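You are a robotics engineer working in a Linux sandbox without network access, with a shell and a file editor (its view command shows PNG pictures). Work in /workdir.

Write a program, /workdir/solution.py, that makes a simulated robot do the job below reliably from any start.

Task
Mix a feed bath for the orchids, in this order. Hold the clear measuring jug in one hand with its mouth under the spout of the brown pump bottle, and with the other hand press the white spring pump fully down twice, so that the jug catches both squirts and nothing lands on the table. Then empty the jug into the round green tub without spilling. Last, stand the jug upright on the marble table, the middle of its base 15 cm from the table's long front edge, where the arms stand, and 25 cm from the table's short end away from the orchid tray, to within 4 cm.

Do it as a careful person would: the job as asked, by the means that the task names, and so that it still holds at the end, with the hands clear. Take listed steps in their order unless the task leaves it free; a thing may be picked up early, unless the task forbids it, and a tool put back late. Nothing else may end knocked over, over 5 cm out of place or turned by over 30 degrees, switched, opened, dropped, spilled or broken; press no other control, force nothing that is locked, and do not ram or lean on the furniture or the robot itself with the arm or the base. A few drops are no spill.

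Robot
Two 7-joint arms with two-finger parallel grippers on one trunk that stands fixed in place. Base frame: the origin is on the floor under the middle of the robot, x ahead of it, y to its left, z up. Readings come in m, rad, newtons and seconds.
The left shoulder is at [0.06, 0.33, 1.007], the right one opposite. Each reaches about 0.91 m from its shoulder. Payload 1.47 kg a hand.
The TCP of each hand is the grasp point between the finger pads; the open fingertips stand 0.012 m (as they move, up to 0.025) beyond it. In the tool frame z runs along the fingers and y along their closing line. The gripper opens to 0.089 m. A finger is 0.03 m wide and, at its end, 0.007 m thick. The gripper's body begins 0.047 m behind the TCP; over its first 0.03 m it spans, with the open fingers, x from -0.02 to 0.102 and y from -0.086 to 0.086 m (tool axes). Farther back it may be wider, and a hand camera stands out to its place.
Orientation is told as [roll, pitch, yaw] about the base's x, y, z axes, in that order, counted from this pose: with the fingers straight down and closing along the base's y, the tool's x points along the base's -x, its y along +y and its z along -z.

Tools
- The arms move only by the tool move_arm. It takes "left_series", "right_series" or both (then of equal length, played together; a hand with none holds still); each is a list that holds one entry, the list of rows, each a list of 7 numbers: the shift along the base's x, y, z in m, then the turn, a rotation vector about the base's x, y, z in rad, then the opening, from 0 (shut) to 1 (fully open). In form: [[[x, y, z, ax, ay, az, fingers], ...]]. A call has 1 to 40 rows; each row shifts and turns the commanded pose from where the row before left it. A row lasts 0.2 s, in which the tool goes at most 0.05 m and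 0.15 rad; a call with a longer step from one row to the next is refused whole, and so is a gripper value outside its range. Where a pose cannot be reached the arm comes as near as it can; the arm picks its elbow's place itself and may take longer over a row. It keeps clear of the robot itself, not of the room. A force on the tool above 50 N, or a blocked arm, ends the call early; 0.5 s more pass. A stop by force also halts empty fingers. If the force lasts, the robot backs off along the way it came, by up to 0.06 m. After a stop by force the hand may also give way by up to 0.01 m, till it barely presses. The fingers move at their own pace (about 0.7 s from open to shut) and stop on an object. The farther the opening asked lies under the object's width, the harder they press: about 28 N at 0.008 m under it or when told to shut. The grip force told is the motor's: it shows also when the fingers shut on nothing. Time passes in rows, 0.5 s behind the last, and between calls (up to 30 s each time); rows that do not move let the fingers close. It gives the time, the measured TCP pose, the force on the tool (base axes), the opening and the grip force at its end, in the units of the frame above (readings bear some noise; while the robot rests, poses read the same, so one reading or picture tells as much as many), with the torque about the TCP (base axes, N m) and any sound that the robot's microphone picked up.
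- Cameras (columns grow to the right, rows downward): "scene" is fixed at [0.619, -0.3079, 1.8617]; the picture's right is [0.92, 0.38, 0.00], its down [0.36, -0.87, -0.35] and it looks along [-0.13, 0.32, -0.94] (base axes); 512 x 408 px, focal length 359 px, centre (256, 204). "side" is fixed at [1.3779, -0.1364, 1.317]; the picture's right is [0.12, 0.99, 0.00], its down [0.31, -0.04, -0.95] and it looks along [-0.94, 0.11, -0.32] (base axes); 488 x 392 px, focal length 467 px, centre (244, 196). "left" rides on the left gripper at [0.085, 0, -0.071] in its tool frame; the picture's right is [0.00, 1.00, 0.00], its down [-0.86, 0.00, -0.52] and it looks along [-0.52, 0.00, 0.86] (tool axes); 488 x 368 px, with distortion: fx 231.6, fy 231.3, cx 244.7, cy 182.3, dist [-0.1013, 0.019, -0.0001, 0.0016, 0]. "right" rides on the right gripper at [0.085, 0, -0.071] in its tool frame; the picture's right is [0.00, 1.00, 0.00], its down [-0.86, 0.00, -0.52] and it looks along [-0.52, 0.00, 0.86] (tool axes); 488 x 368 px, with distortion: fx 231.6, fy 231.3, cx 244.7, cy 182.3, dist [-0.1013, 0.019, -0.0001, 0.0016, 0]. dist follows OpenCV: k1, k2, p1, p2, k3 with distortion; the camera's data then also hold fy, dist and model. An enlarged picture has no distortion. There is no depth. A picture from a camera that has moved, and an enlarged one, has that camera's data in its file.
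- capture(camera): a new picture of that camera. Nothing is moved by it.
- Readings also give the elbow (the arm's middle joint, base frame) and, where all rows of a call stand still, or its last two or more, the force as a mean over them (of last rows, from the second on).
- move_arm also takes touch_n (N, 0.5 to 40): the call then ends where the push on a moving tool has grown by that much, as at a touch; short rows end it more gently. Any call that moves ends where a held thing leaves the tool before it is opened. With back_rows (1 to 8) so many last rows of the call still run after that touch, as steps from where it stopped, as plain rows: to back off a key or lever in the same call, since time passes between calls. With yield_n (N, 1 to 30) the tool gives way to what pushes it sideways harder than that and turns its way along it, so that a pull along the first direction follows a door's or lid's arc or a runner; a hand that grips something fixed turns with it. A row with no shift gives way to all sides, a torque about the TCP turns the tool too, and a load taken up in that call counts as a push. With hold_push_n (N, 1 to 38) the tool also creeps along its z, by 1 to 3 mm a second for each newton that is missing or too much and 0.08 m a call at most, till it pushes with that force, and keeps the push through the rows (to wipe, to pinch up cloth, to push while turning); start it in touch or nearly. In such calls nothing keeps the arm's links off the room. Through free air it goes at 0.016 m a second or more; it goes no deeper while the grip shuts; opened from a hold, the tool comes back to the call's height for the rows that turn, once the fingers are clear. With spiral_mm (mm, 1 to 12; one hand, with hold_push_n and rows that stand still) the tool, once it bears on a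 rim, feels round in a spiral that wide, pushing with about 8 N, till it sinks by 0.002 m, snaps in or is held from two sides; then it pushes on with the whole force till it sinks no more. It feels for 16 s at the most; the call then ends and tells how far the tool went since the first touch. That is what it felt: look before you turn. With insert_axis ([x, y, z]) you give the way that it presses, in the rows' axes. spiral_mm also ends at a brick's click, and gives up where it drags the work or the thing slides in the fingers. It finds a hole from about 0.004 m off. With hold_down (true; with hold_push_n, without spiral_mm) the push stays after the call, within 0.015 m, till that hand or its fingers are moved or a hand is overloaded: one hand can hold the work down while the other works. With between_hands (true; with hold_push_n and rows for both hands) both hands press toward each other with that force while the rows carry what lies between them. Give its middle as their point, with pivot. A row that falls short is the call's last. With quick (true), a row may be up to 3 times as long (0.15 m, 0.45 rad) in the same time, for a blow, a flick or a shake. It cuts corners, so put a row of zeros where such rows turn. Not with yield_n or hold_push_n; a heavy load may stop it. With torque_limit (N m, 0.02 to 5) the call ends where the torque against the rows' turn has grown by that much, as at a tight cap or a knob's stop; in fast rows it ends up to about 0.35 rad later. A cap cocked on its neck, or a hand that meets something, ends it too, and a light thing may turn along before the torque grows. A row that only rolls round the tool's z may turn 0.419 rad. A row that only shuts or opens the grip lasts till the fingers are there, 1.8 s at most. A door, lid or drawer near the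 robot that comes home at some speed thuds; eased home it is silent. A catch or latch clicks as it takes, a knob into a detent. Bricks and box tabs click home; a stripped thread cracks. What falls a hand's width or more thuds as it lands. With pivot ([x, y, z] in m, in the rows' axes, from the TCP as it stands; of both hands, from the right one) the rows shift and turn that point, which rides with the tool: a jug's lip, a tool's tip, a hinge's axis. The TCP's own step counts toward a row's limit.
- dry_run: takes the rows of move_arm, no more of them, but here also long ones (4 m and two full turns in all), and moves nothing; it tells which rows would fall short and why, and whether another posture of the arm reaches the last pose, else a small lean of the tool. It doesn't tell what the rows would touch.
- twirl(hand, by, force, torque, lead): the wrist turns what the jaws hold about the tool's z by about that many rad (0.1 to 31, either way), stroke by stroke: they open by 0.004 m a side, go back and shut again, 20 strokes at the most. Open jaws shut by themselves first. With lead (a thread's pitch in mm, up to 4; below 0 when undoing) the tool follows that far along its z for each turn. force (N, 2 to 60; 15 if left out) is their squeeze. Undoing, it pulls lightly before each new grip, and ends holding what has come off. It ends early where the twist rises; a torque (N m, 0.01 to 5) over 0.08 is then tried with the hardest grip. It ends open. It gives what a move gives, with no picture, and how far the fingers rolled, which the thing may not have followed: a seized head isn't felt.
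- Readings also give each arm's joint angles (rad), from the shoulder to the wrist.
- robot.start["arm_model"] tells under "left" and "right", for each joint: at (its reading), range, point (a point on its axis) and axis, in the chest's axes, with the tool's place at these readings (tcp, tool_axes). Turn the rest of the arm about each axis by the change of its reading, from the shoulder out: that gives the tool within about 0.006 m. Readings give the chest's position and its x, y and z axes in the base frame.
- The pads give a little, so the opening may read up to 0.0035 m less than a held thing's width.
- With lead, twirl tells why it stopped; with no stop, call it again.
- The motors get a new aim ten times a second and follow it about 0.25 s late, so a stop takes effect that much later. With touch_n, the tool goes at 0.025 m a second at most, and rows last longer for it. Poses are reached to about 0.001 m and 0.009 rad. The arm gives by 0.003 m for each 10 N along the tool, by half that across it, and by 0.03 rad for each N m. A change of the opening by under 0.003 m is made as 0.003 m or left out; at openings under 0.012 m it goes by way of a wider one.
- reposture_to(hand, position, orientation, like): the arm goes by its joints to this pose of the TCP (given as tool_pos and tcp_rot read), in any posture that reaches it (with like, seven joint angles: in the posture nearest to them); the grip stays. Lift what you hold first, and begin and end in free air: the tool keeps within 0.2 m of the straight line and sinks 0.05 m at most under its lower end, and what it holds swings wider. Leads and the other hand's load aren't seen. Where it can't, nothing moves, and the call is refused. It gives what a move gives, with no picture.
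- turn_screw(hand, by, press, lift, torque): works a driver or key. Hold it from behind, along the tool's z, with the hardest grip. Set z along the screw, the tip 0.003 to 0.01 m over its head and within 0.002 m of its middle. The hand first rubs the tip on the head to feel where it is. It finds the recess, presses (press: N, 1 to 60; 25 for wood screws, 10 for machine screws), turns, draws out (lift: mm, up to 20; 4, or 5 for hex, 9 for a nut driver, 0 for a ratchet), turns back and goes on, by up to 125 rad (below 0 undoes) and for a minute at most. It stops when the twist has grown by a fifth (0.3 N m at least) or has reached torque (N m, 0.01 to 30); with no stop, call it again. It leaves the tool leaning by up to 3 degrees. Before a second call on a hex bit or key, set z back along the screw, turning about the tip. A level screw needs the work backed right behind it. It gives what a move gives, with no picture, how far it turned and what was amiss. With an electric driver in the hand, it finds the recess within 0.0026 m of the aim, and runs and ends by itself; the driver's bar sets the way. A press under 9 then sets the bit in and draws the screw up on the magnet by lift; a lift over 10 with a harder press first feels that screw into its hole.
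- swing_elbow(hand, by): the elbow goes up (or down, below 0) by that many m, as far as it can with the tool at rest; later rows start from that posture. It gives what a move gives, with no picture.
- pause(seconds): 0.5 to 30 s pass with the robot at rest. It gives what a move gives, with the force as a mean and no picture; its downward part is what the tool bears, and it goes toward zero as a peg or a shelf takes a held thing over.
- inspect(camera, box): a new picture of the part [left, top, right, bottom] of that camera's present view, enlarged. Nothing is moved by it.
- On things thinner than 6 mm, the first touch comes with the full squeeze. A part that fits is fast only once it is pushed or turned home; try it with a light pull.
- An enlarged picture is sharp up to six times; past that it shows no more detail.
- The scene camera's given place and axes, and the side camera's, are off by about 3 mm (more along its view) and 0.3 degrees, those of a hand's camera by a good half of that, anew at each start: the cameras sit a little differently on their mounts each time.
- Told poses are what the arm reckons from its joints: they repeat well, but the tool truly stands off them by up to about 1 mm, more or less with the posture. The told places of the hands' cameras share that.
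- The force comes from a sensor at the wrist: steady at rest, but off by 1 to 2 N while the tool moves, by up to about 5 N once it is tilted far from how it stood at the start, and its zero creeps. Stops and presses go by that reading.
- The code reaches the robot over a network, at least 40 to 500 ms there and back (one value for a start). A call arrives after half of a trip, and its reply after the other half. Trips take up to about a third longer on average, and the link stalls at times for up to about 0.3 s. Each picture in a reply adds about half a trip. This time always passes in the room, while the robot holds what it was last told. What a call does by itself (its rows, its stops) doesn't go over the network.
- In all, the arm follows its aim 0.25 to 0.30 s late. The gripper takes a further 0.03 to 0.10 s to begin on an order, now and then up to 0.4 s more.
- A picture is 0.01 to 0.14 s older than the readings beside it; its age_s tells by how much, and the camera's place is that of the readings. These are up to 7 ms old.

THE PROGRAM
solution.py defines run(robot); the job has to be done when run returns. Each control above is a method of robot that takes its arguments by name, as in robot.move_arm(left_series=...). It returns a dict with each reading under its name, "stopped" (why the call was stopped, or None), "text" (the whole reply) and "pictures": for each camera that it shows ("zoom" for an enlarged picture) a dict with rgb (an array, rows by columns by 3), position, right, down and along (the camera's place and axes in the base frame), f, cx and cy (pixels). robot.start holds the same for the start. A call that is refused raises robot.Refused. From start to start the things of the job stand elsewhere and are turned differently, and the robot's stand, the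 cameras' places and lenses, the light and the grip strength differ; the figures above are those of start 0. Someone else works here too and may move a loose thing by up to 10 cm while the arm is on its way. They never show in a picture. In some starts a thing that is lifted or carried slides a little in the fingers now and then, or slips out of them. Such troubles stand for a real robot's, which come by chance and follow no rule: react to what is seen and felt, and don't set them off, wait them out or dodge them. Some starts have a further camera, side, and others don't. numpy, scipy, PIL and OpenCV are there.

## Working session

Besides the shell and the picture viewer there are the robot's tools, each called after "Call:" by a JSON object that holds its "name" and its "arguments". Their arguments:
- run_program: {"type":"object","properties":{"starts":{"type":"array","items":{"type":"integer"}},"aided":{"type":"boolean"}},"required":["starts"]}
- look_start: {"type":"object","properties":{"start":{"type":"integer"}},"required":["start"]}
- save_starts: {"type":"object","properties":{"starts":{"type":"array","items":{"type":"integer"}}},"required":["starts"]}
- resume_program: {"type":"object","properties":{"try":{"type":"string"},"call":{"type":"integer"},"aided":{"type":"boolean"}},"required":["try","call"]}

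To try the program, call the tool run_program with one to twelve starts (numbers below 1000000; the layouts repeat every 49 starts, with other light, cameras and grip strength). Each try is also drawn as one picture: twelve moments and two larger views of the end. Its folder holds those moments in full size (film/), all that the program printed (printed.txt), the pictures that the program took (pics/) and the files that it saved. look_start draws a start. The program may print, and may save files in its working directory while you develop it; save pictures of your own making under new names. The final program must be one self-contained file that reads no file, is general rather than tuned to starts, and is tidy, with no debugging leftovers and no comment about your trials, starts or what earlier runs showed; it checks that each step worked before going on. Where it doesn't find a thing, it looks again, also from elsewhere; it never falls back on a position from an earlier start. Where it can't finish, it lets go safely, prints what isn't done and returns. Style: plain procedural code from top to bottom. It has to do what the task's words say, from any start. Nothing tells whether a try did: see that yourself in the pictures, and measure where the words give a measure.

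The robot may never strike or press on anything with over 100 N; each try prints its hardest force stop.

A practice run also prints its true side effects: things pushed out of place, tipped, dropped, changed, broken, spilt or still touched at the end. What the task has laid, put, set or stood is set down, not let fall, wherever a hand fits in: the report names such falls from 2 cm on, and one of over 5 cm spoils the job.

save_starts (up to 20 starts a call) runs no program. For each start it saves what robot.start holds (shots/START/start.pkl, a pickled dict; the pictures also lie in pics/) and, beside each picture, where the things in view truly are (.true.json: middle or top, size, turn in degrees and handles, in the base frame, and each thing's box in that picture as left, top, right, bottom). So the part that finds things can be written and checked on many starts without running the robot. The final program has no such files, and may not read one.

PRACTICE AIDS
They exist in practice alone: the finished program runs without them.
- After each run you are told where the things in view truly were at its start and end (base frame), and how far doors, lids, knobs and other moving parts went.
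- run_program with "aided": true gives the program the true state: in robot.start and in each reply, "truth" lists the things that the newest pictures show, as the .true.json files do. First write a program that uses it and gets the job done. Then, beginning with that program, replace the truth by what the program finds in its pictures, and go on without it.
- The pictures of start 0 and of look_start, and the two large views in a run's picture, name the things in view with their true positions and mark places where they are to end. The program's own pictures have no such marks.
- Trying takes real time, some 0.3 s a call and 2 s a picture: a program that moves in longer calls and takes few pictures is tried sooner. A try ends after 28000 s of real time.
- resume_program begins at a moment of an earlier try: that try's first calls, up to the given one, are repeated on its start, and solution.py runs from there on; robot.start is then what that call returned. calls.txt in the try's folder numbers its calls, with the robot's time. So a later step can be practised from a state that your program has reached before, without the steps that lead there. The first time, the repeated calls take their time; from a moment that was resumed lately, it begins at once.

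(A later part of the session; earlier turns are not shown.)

View /workdir/v/z.png

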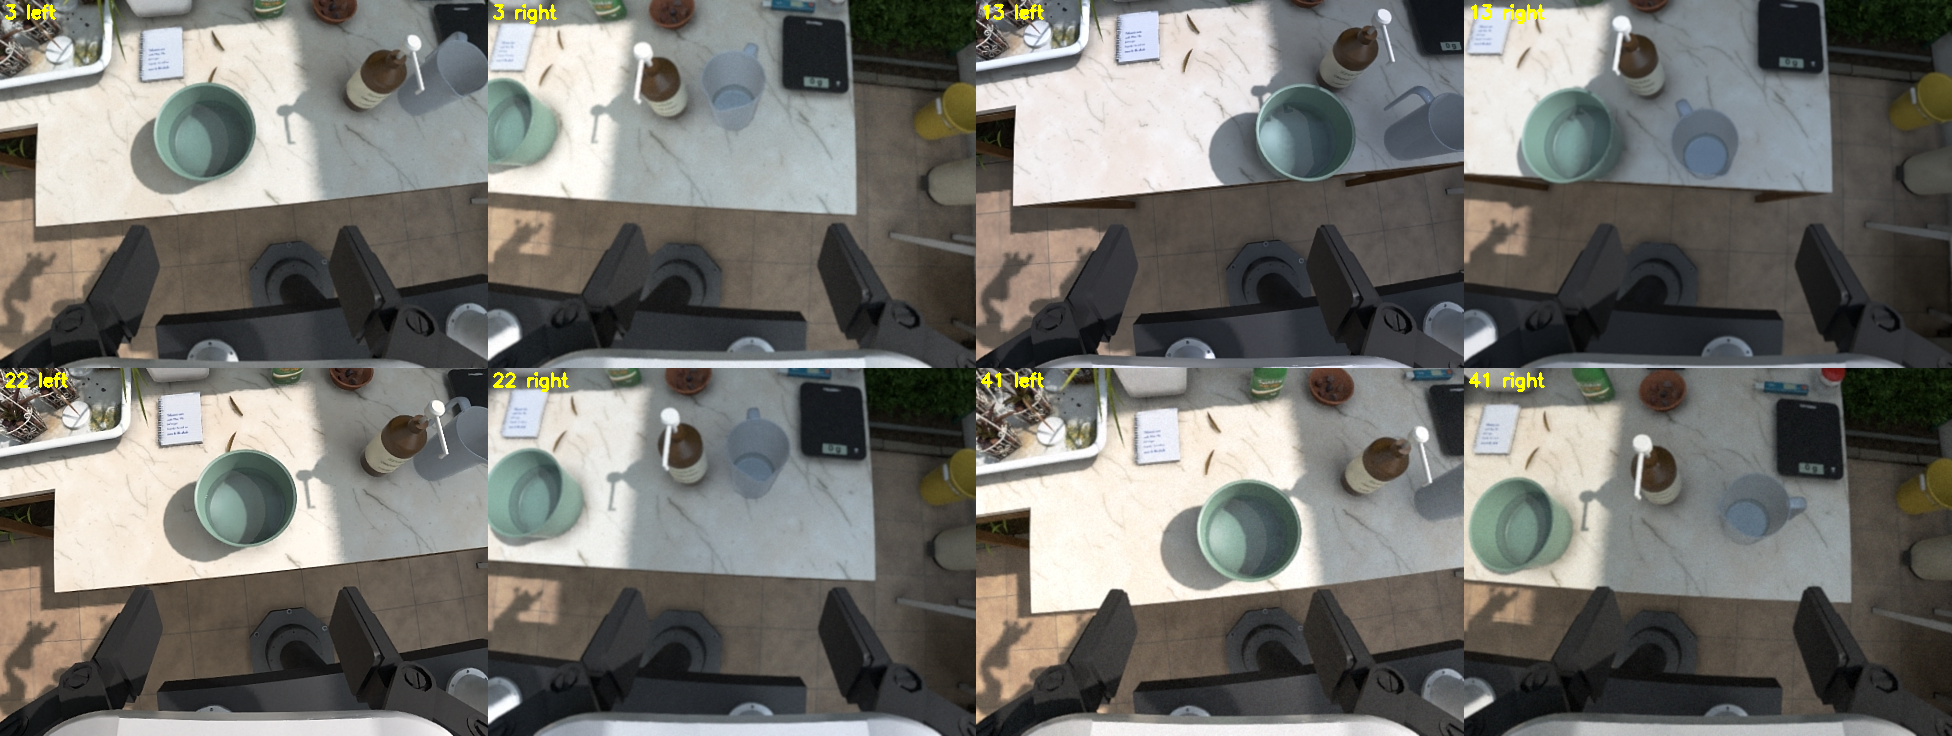

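```bash
cd /workdir; cat runs/008_start35/printed.txt | cut -c1-230 | tail -75
```

```text
repost 3.0 right [ 0.6312 -0.1997  1.162 ] [0.342, 0.04, -0.195, 1.607, 0.251, 1.063, -0.538] []
repost 6.7 left [0.4122 0.0028 1.0336] [0.668, -0.358, 0.068, 2.789, -0.047, -0.34, 0.003] []
t=8.2 left p=[0.4126 0.0031 0.9332] err=0.0005,0.002 q=[0.609, 0.028, 0.155, 2.836, 0.038, -0.77, -0.079] F=[0.1, 0.2, -0.1] T=[-0.03, 0.0, 0.0] w=0.0277 gf=0.0 []
   JUG {'centre': [0.553, -0.015, 0.852], 'size': [0.173, 0.12, 0.145], 'yaw': -134.0, 'tilt': 0, 'foot_top_z': [0.78, 0.925], 'handles': [[0.497, -0.073, 0.86]]}
t=9.8 left p=[ 0.457  -0.0385  0.8987] err=0.0006,0.003 q=[0.621, 0.298, 0.152, 2.613, 0.065, -0.812, -0.129] F=[-0.3, -0.2, -0.4] T=[-0.02, -0.05, 0.05] w=0.0277 gf=0.1 []
t=11.7 left p=[ 0.4898 -0.067   0.8727] err=0.0009,0.004 q=[0.634, 0.466, 0.141, 2.442, 0.073, -0.81, -0.154] F=[-1.9, 0.3, 0.2] T=[0.01, -0.12, 0.14] w=0.0277 gf=0.1 []
   JUG {'centre': [0.556, -0.016, 0.852], 'size': [0.173, 0.12, 0.145], 'yaw': -133.0, 'tilt': 0, 'foot_top_z': [0.78, 0.925], 'handles': [[0.502, -0.075, 0.86]]}
grip left 0.0101 27.5 [0.3, 0.3, -0.3] [-0.07, 0.04, 0.07] []
   JUG {'centre': [0.555, -0.017, 0.853], 'size': [0.173, 0.12, 0.145], 'yaw': -133.0, 'tilt': 0, 'foot_top_z': [0.78, 0.926], 'handles': [[0.501, -0.076, 0.86]]}
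t=15.1 left p=[ 0.4884 -0.0677  0.8887] err=0.0011,0.005 q=[0.63, 0.414, 0.147, 2.456, 0.073, -0.775, -0.147] F=[-0.2, -0.3, -4.1] T=[-0.22, 0.28, 0.04] w=0.0101 gf=27.9 []
[-0.13, -0.22, -4.21] [-0.27, 0.24, 0.02]
   JUG {'centre': [0.554, -0.018, 0.869], 'size': [0.173, 0.12, 0.145], 'yaw': -133.0, 'tilt': 0, 'foot_top_z': [0.796, 0.942], 'handles': [[0.5, -0.077, 0.876]]}
t=19.0 left p=[ 0.5481 -0.1179  0.886 ] err=0.0008,0.009 q=[0.735, 0.578, 0.091, 2.147, 0.25, -0.653, -0.239] F=[-0.2, 0.2, -4.2] T=[-0.28, 0.23, 0.0] w=0.0101 gf=28.0 []
[-0.38, 0.03, -4.08] [-0.25, 0.26, 0.04]
t=23.0 right p=[ 0.731  -0.0496  1.0913] err=0.0015,0.004 q=[0.438, 0.559, -0.117, 1.098, 0.213, 1.023, -0.326] F=[-0.2, -0.6, 0.0] T=[0.08, -0.03, 0.03] w=0.0 gf=22.9 []
   JUG {'centre': [0.61, -0.064, 0.866], 'size': [0.173, 0.12, 0.145], 'yaw': -129.0, 'tilt': 1, 'foot_top_z': [0.792, 0.941], 'handles': [[0.56, -0.127, 0.873]]}
t=24.9 right p=[ 0.7303 -0.049   1.0259] err=0.0013,0.003 q=[0.442, 0.545, -0.101, 1.307, 0.227, 0.827, -0.358] F=[-0.3, -0.8, 0.3] T=[0.09, -0.03, 0.03] w=0.0 gf=22.4 []
STOP stopped in row 10 (right hand): the force on the tool changed by as much as was asked; the commanded pose now lies on the row's line, as far along as the tool got
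t=28.1 right p=[ 0.7316 -0.0491  1.0125] err=0.0048,0.002 q=[0.44, 0.553, -0.096, 1.333, 0.23, 0.794, -0.363] F=[-0.3, -0.5, 1.6] T=[0.06, -0.04, 0.02] w=0.0 gf=22.1 ["stopped in row 10 (right hand): the force on the tool changed 
   PUMP 0.0013
[0.7313, -0.0493, 1.0109] [-1.0, -0.5, 3.1] None []
   PUMP 0.0027
[0.7313, -0.0493, 1.0097] [-1.7, -0.6, 4.3] None []
   PUMP 0.0041
[0.7314, -0.0494, 1.0081] [-2.1, -1.0, 5.4] None []
   PUMP 0.0055
[0.7314, -0.0494, 1.0067] [-2.5, -1.0, 6.9] None []
   PUMP 0.007
[0.7314, -0.0493, 1.0049] [-3.2, -1.2, 8.4] None []
   PUMP 0.0085
[0.7314, -0.0493, 1.0034] [-4.0, -1.4, 9.5] None []
   PUMP 0.0103
[0.7316, -0.0492, 1.0017] [-4.0, -1.5, 11.2] None []
   PUMP 0.0118
t=38.3 right p=[ 0.7308 -0.0496  1.0135] err=0.0113,0.009 q=[0.436, 0.555, -0.094, 1.323, 0.225, 0.808, -0.358] F=[-0.7, -0.2, 0.6] T=[0.03, -0.05, 0.0] w=0.0 gf=22.0 []
[-0.35, -0.04, -4.08] [-0.23, 0.28, 0.05]
   PUMP -0.0
STOP stopped in row 4 (right hand): the force on the tool changed by as much as was asked; the commanded pose now lies on the row's line, as far along as the tool got
t=42.4 right p=[ 0.731  -0.0495  1.0122] err=0.0044,0.006 q=[0.435, 0.553, -0.091, 1.33, 0.225, 0.799, -0.36] F=[-0.4, -0.1, 1.9] T=[0.04, -0.07, 0.01] w=0.0 gf=22.3 ["stopped in row 4 (right hand): the force on the tool changed b
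   PUMP 0.0016
t=45.4 right p=[ 0.7308 -0.0499  1.0004] err=0.0176,0.020 q=[0.433, 0.545, -0.082, 1.391, 0.236, 0.724, -0.375] F=[-5.5, -1.9, 17.6] T=[-0.01, 0.13, 0.02] w=0.0 gf=21.4 []
   PUMP 0.013
t=47.3 right p=[ 0.7311 -0.0495  1.0096] err=0.0152,0.007 q=[0.435, 0.557, -0.089, 1.332, 0.22, 0.796, -0.354] F=[-0.3, -0.3, 3.9] T=[0.07, 0.0, 0.03] w=0.0 gf=21.9 []
[-0.32, -0.03, -4.12] [-0.26, 0.25, 0.05]
   PUMP 0.0041
t=55.1 right p=[ 0.4805 -0.4493  1.2106] err=0.0022,0.008 q=[0.105, -0.332, -0.468, 1.768, 0.253, 1.398, -0.986] F=[-0.5, -0.2, 0.0] T=[0.03, -0.06, -0.01] w=0.0 gf=22.7 []
t=59.4 left p=[0.5199 0.1822 0.893 ] err=0.0009,0.004 q=[0.379, 0.215, -0.075, 2.808, -0.021, -0.925, -0.04] F=[-0.1, 0.2, -4.0] T=[-0.34, 0.18, 0.0] w=0.0101 gf=28.4 []
[-0.08, 0.15, -4.22] [-0.33, 0.18, 0.01]
t=64.6 left p=[0.526  0.1976 0.9646] err=0.0008,0.005 q=[0.136, -0.009, -0.19, 2.73, -0.782, -0.74, 0.672] F=[-0.1, -0.1, -4.3] T=[-0.27, 0.12, 0.02] w=0.0101 gf=28.5 []
   JUG {'centre': [0.562, 0.259, 0.918], 'size': [0.173, 0.12, 0.145], 'yaw': -109.0, 'tilt': 20, 'foot_top_z': [0.821, 1.016], 'handles': [[0.539, 0.189, 0.952]]}
t=68.5 left p=[0.549  0.2595 1.0369] err=0.0006,0.006 q=[-0.04, 0.106, -0.346, 2.353, -1.44, -1.005, 1.557] F=[-0.3, -0.1, -4.2] T=[-0.14, 0.12, 0.01] w=0.0101 gf=28.0 []
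   JUG {'centre': [0.575, 0.296, 0.966], 'size': [0.173, 0.12, 0.145], 'yaw': -108.0, 'tilt': 44, 'foot_top_z': [0.853, 1.079], 'handles': [[0.559, 0.246, 1.027]]}
t=71.2 left p=[0.5612 0.2948 1.0597] err=0.0012,0.004 q=[-0.124, 0.257, -0.367, 2.176, -1.482, -1.243, 1.824] F=[-0.1, -0.3, -4.3] T=[-0.05, 0.05, 0.05] w=0.0101 gf=27.9 []
   JUG {'centre': [0.581, 0.312, 0.98], 'size': [0.173, 0.12, 0.145], 'yaw': -108.0, 'tilt': 60, 'foot_top_z': [0.867, 1.092], 'handles': [[0.571, 0.279, 1.053]]}
t=73.4 left p=[0.5707 0.3194 1.0709] err=0.0009,0.006 q=[-0.187, 0.363, -0.361, 2.058, -1.47, -1.381, 1.979] F=[0.4, -0.3, -4.0] T=[-0.02, 0.02, 0.0] w=0.0101 gf=28.1 []
   JUG {'centre': [0.586, 0.324, 0.988], 'size': [0.173, 0.12, 0.145], 'yaw': -108.0, 'tilt': 69, 'foot_top_z': [0.88, 1.095], 'handles': [[0.58, 0.303, 1.066]]}
t=75.5 left p=[0.5794 0.344  1.0761] err=0.0002,0.004 q=[-0.25, 0.464, -0.342, 1.953, -1.44, -1.494, 2.138] F=[-0.4, 0.0, -2.4] T=[0.06, 0.02, 0.05] w=0.0101 gf=28.2 []
   JUG {'centre': [0.589, 0.335, 0.993], 'size': [0.173, 0.12, 0.145], 'yaw': -103.0, 'tilt': 79, 'foot_top_z': [0.893, 1.093], 'handles': [[0.588, 0.327, 1.073]]}
t=77.8 left p=[0.5908 0.3746 1.078 ] err=0.0008,0.004 q=[-0.429, 0.572, -0.182, 1.827, -1.435, -1.546, 2.279] F=[0.0, 0.0, -1.6] T=[0.07, 0.02, 0.01] w=0.0101 gf=27.8 []
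   JUG {'centre': [0.596, 0.352, 0.997], 'size': [0.173, 0.12, 0.145], 'yaw': -59.0, 'tilt': 89, 'foot_top_z': [0.909, 1.085], 'handles': [[0.6, 0.357, 1.077]]}
t=80.0 left p=[0.6028 0.4087 1.0784] err=0.0009,0.002 q=[-0.649, 0.686, 0.051, 1.688, -1.484, -1.529, 2.44] F=[0.0, -0.1, -1.9] T=[0.04, -0.03, 0.02] w=0.0101 gf=27.7 []
   JUG {'centre': [0.604, 0.373, 1.002], 'size': [0.173, 0.12, 0.145], 'yaw': 64.0, 'tilt': 99, 'foot_top_z': [0.904, 1.1], 'handles': [[0.612, 0.392, 1.08]]}
t=82.4 left p=[0.6151 0.4425 1.0805] err=0.0007,0.005 q=[-0.831, 0.827, 0.274, 1.536, -1.548, -1.487, 2.646] F=[0.1, -0.2, -2.0] T=[0.05, -0.05, 0.01] w=0.0101 gf=28.0 []
   JUG {'centre': [0.611, 0.393, 1.012], 'size': [0.173, 0.12, 0.145], 'yaw': 66.0, 'tilt': 111, 'foot_top_z': [0.904, 1.121], 'handles': [[0.625, 0.426, 1.085]]}
[0.08, -0.26, -1.93] [0.05, -0.05, 0.01]
t=92.2 left p=[0.5208 0.1823 0.8928] err=0.0011,0.005 q=[-0.183, 0.251, 0.511, 2.803, 0.065, -0.934, -0.206] F=[0.0, 0.7, -1.3] T=[-0.15, 0.08, -0.07] w=0.0101 gf=28.4 []
[0.03, 0.2, -1.78] [-0.14, 0.06, -0.01]
   JUG {'centre': [0.562, 0.253, 0.873], 'size': [0.173, 0.12, 0.145], 'yaw': -109.0, 'tilt': 1, 'foot_top_z': [0.8, 0.947], 'handles': [[0.535, 0.177, 0.88]]}
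t=100.0 left p=[ 0.5356 -0.2842  0.8932] err=0.0004,0.005 q=[0.361, 0.949, 0.712, 1.623, 0.028, -0.234, -0.745] F=[-0.3, -0.5, -1.9] T=[-0.03, 0.11, 0.05] w=0.0101 gf=27.4 []
STOP stopped in row 13 (left hand): the force on the tool changed by as much as was asked; the commanded pose now lies on the row's line, as far along as the tool got
t=103.4 left p=[ 0.5351 -0.2849  0.872 ] err=0.0037,0.008 q=[0.365, 1.004, 0.712, 1.614, 0.0, -0.278, -0.759] F=[0.0, -0.7, 0.0] T=[0.0, 0.06, 0.0] w=0.0101 gf=27.7 ["stopped in row 13 (left hand): the force on the tool changed by
grip left 0.0273 0.0 [0.0, -0.3, -0.3] [-0.01, -0.01, 0.02] []
t=107.7 left p=[ 0.5026 -0.2039  1.0725] err=0.0010,0.003 q=[-0.131, 0.482, 1.103, 1.941, -0.002, -0.024, -0.565] F=[0.2, -0.4, -0.4] T=[-0.02, 0.0, 0.01] w=0.0273 gf=0.1 []
   JUG {'centre': [0.617, -0.27, 0.852], 'size': [0.173, 0.12, 0.145], 'yaw': -160.0, 'tilt': 0, 'foot_top_z': [0.78, 0.925], 'handles': [[0.542, -0.298, 0.86]]}
```

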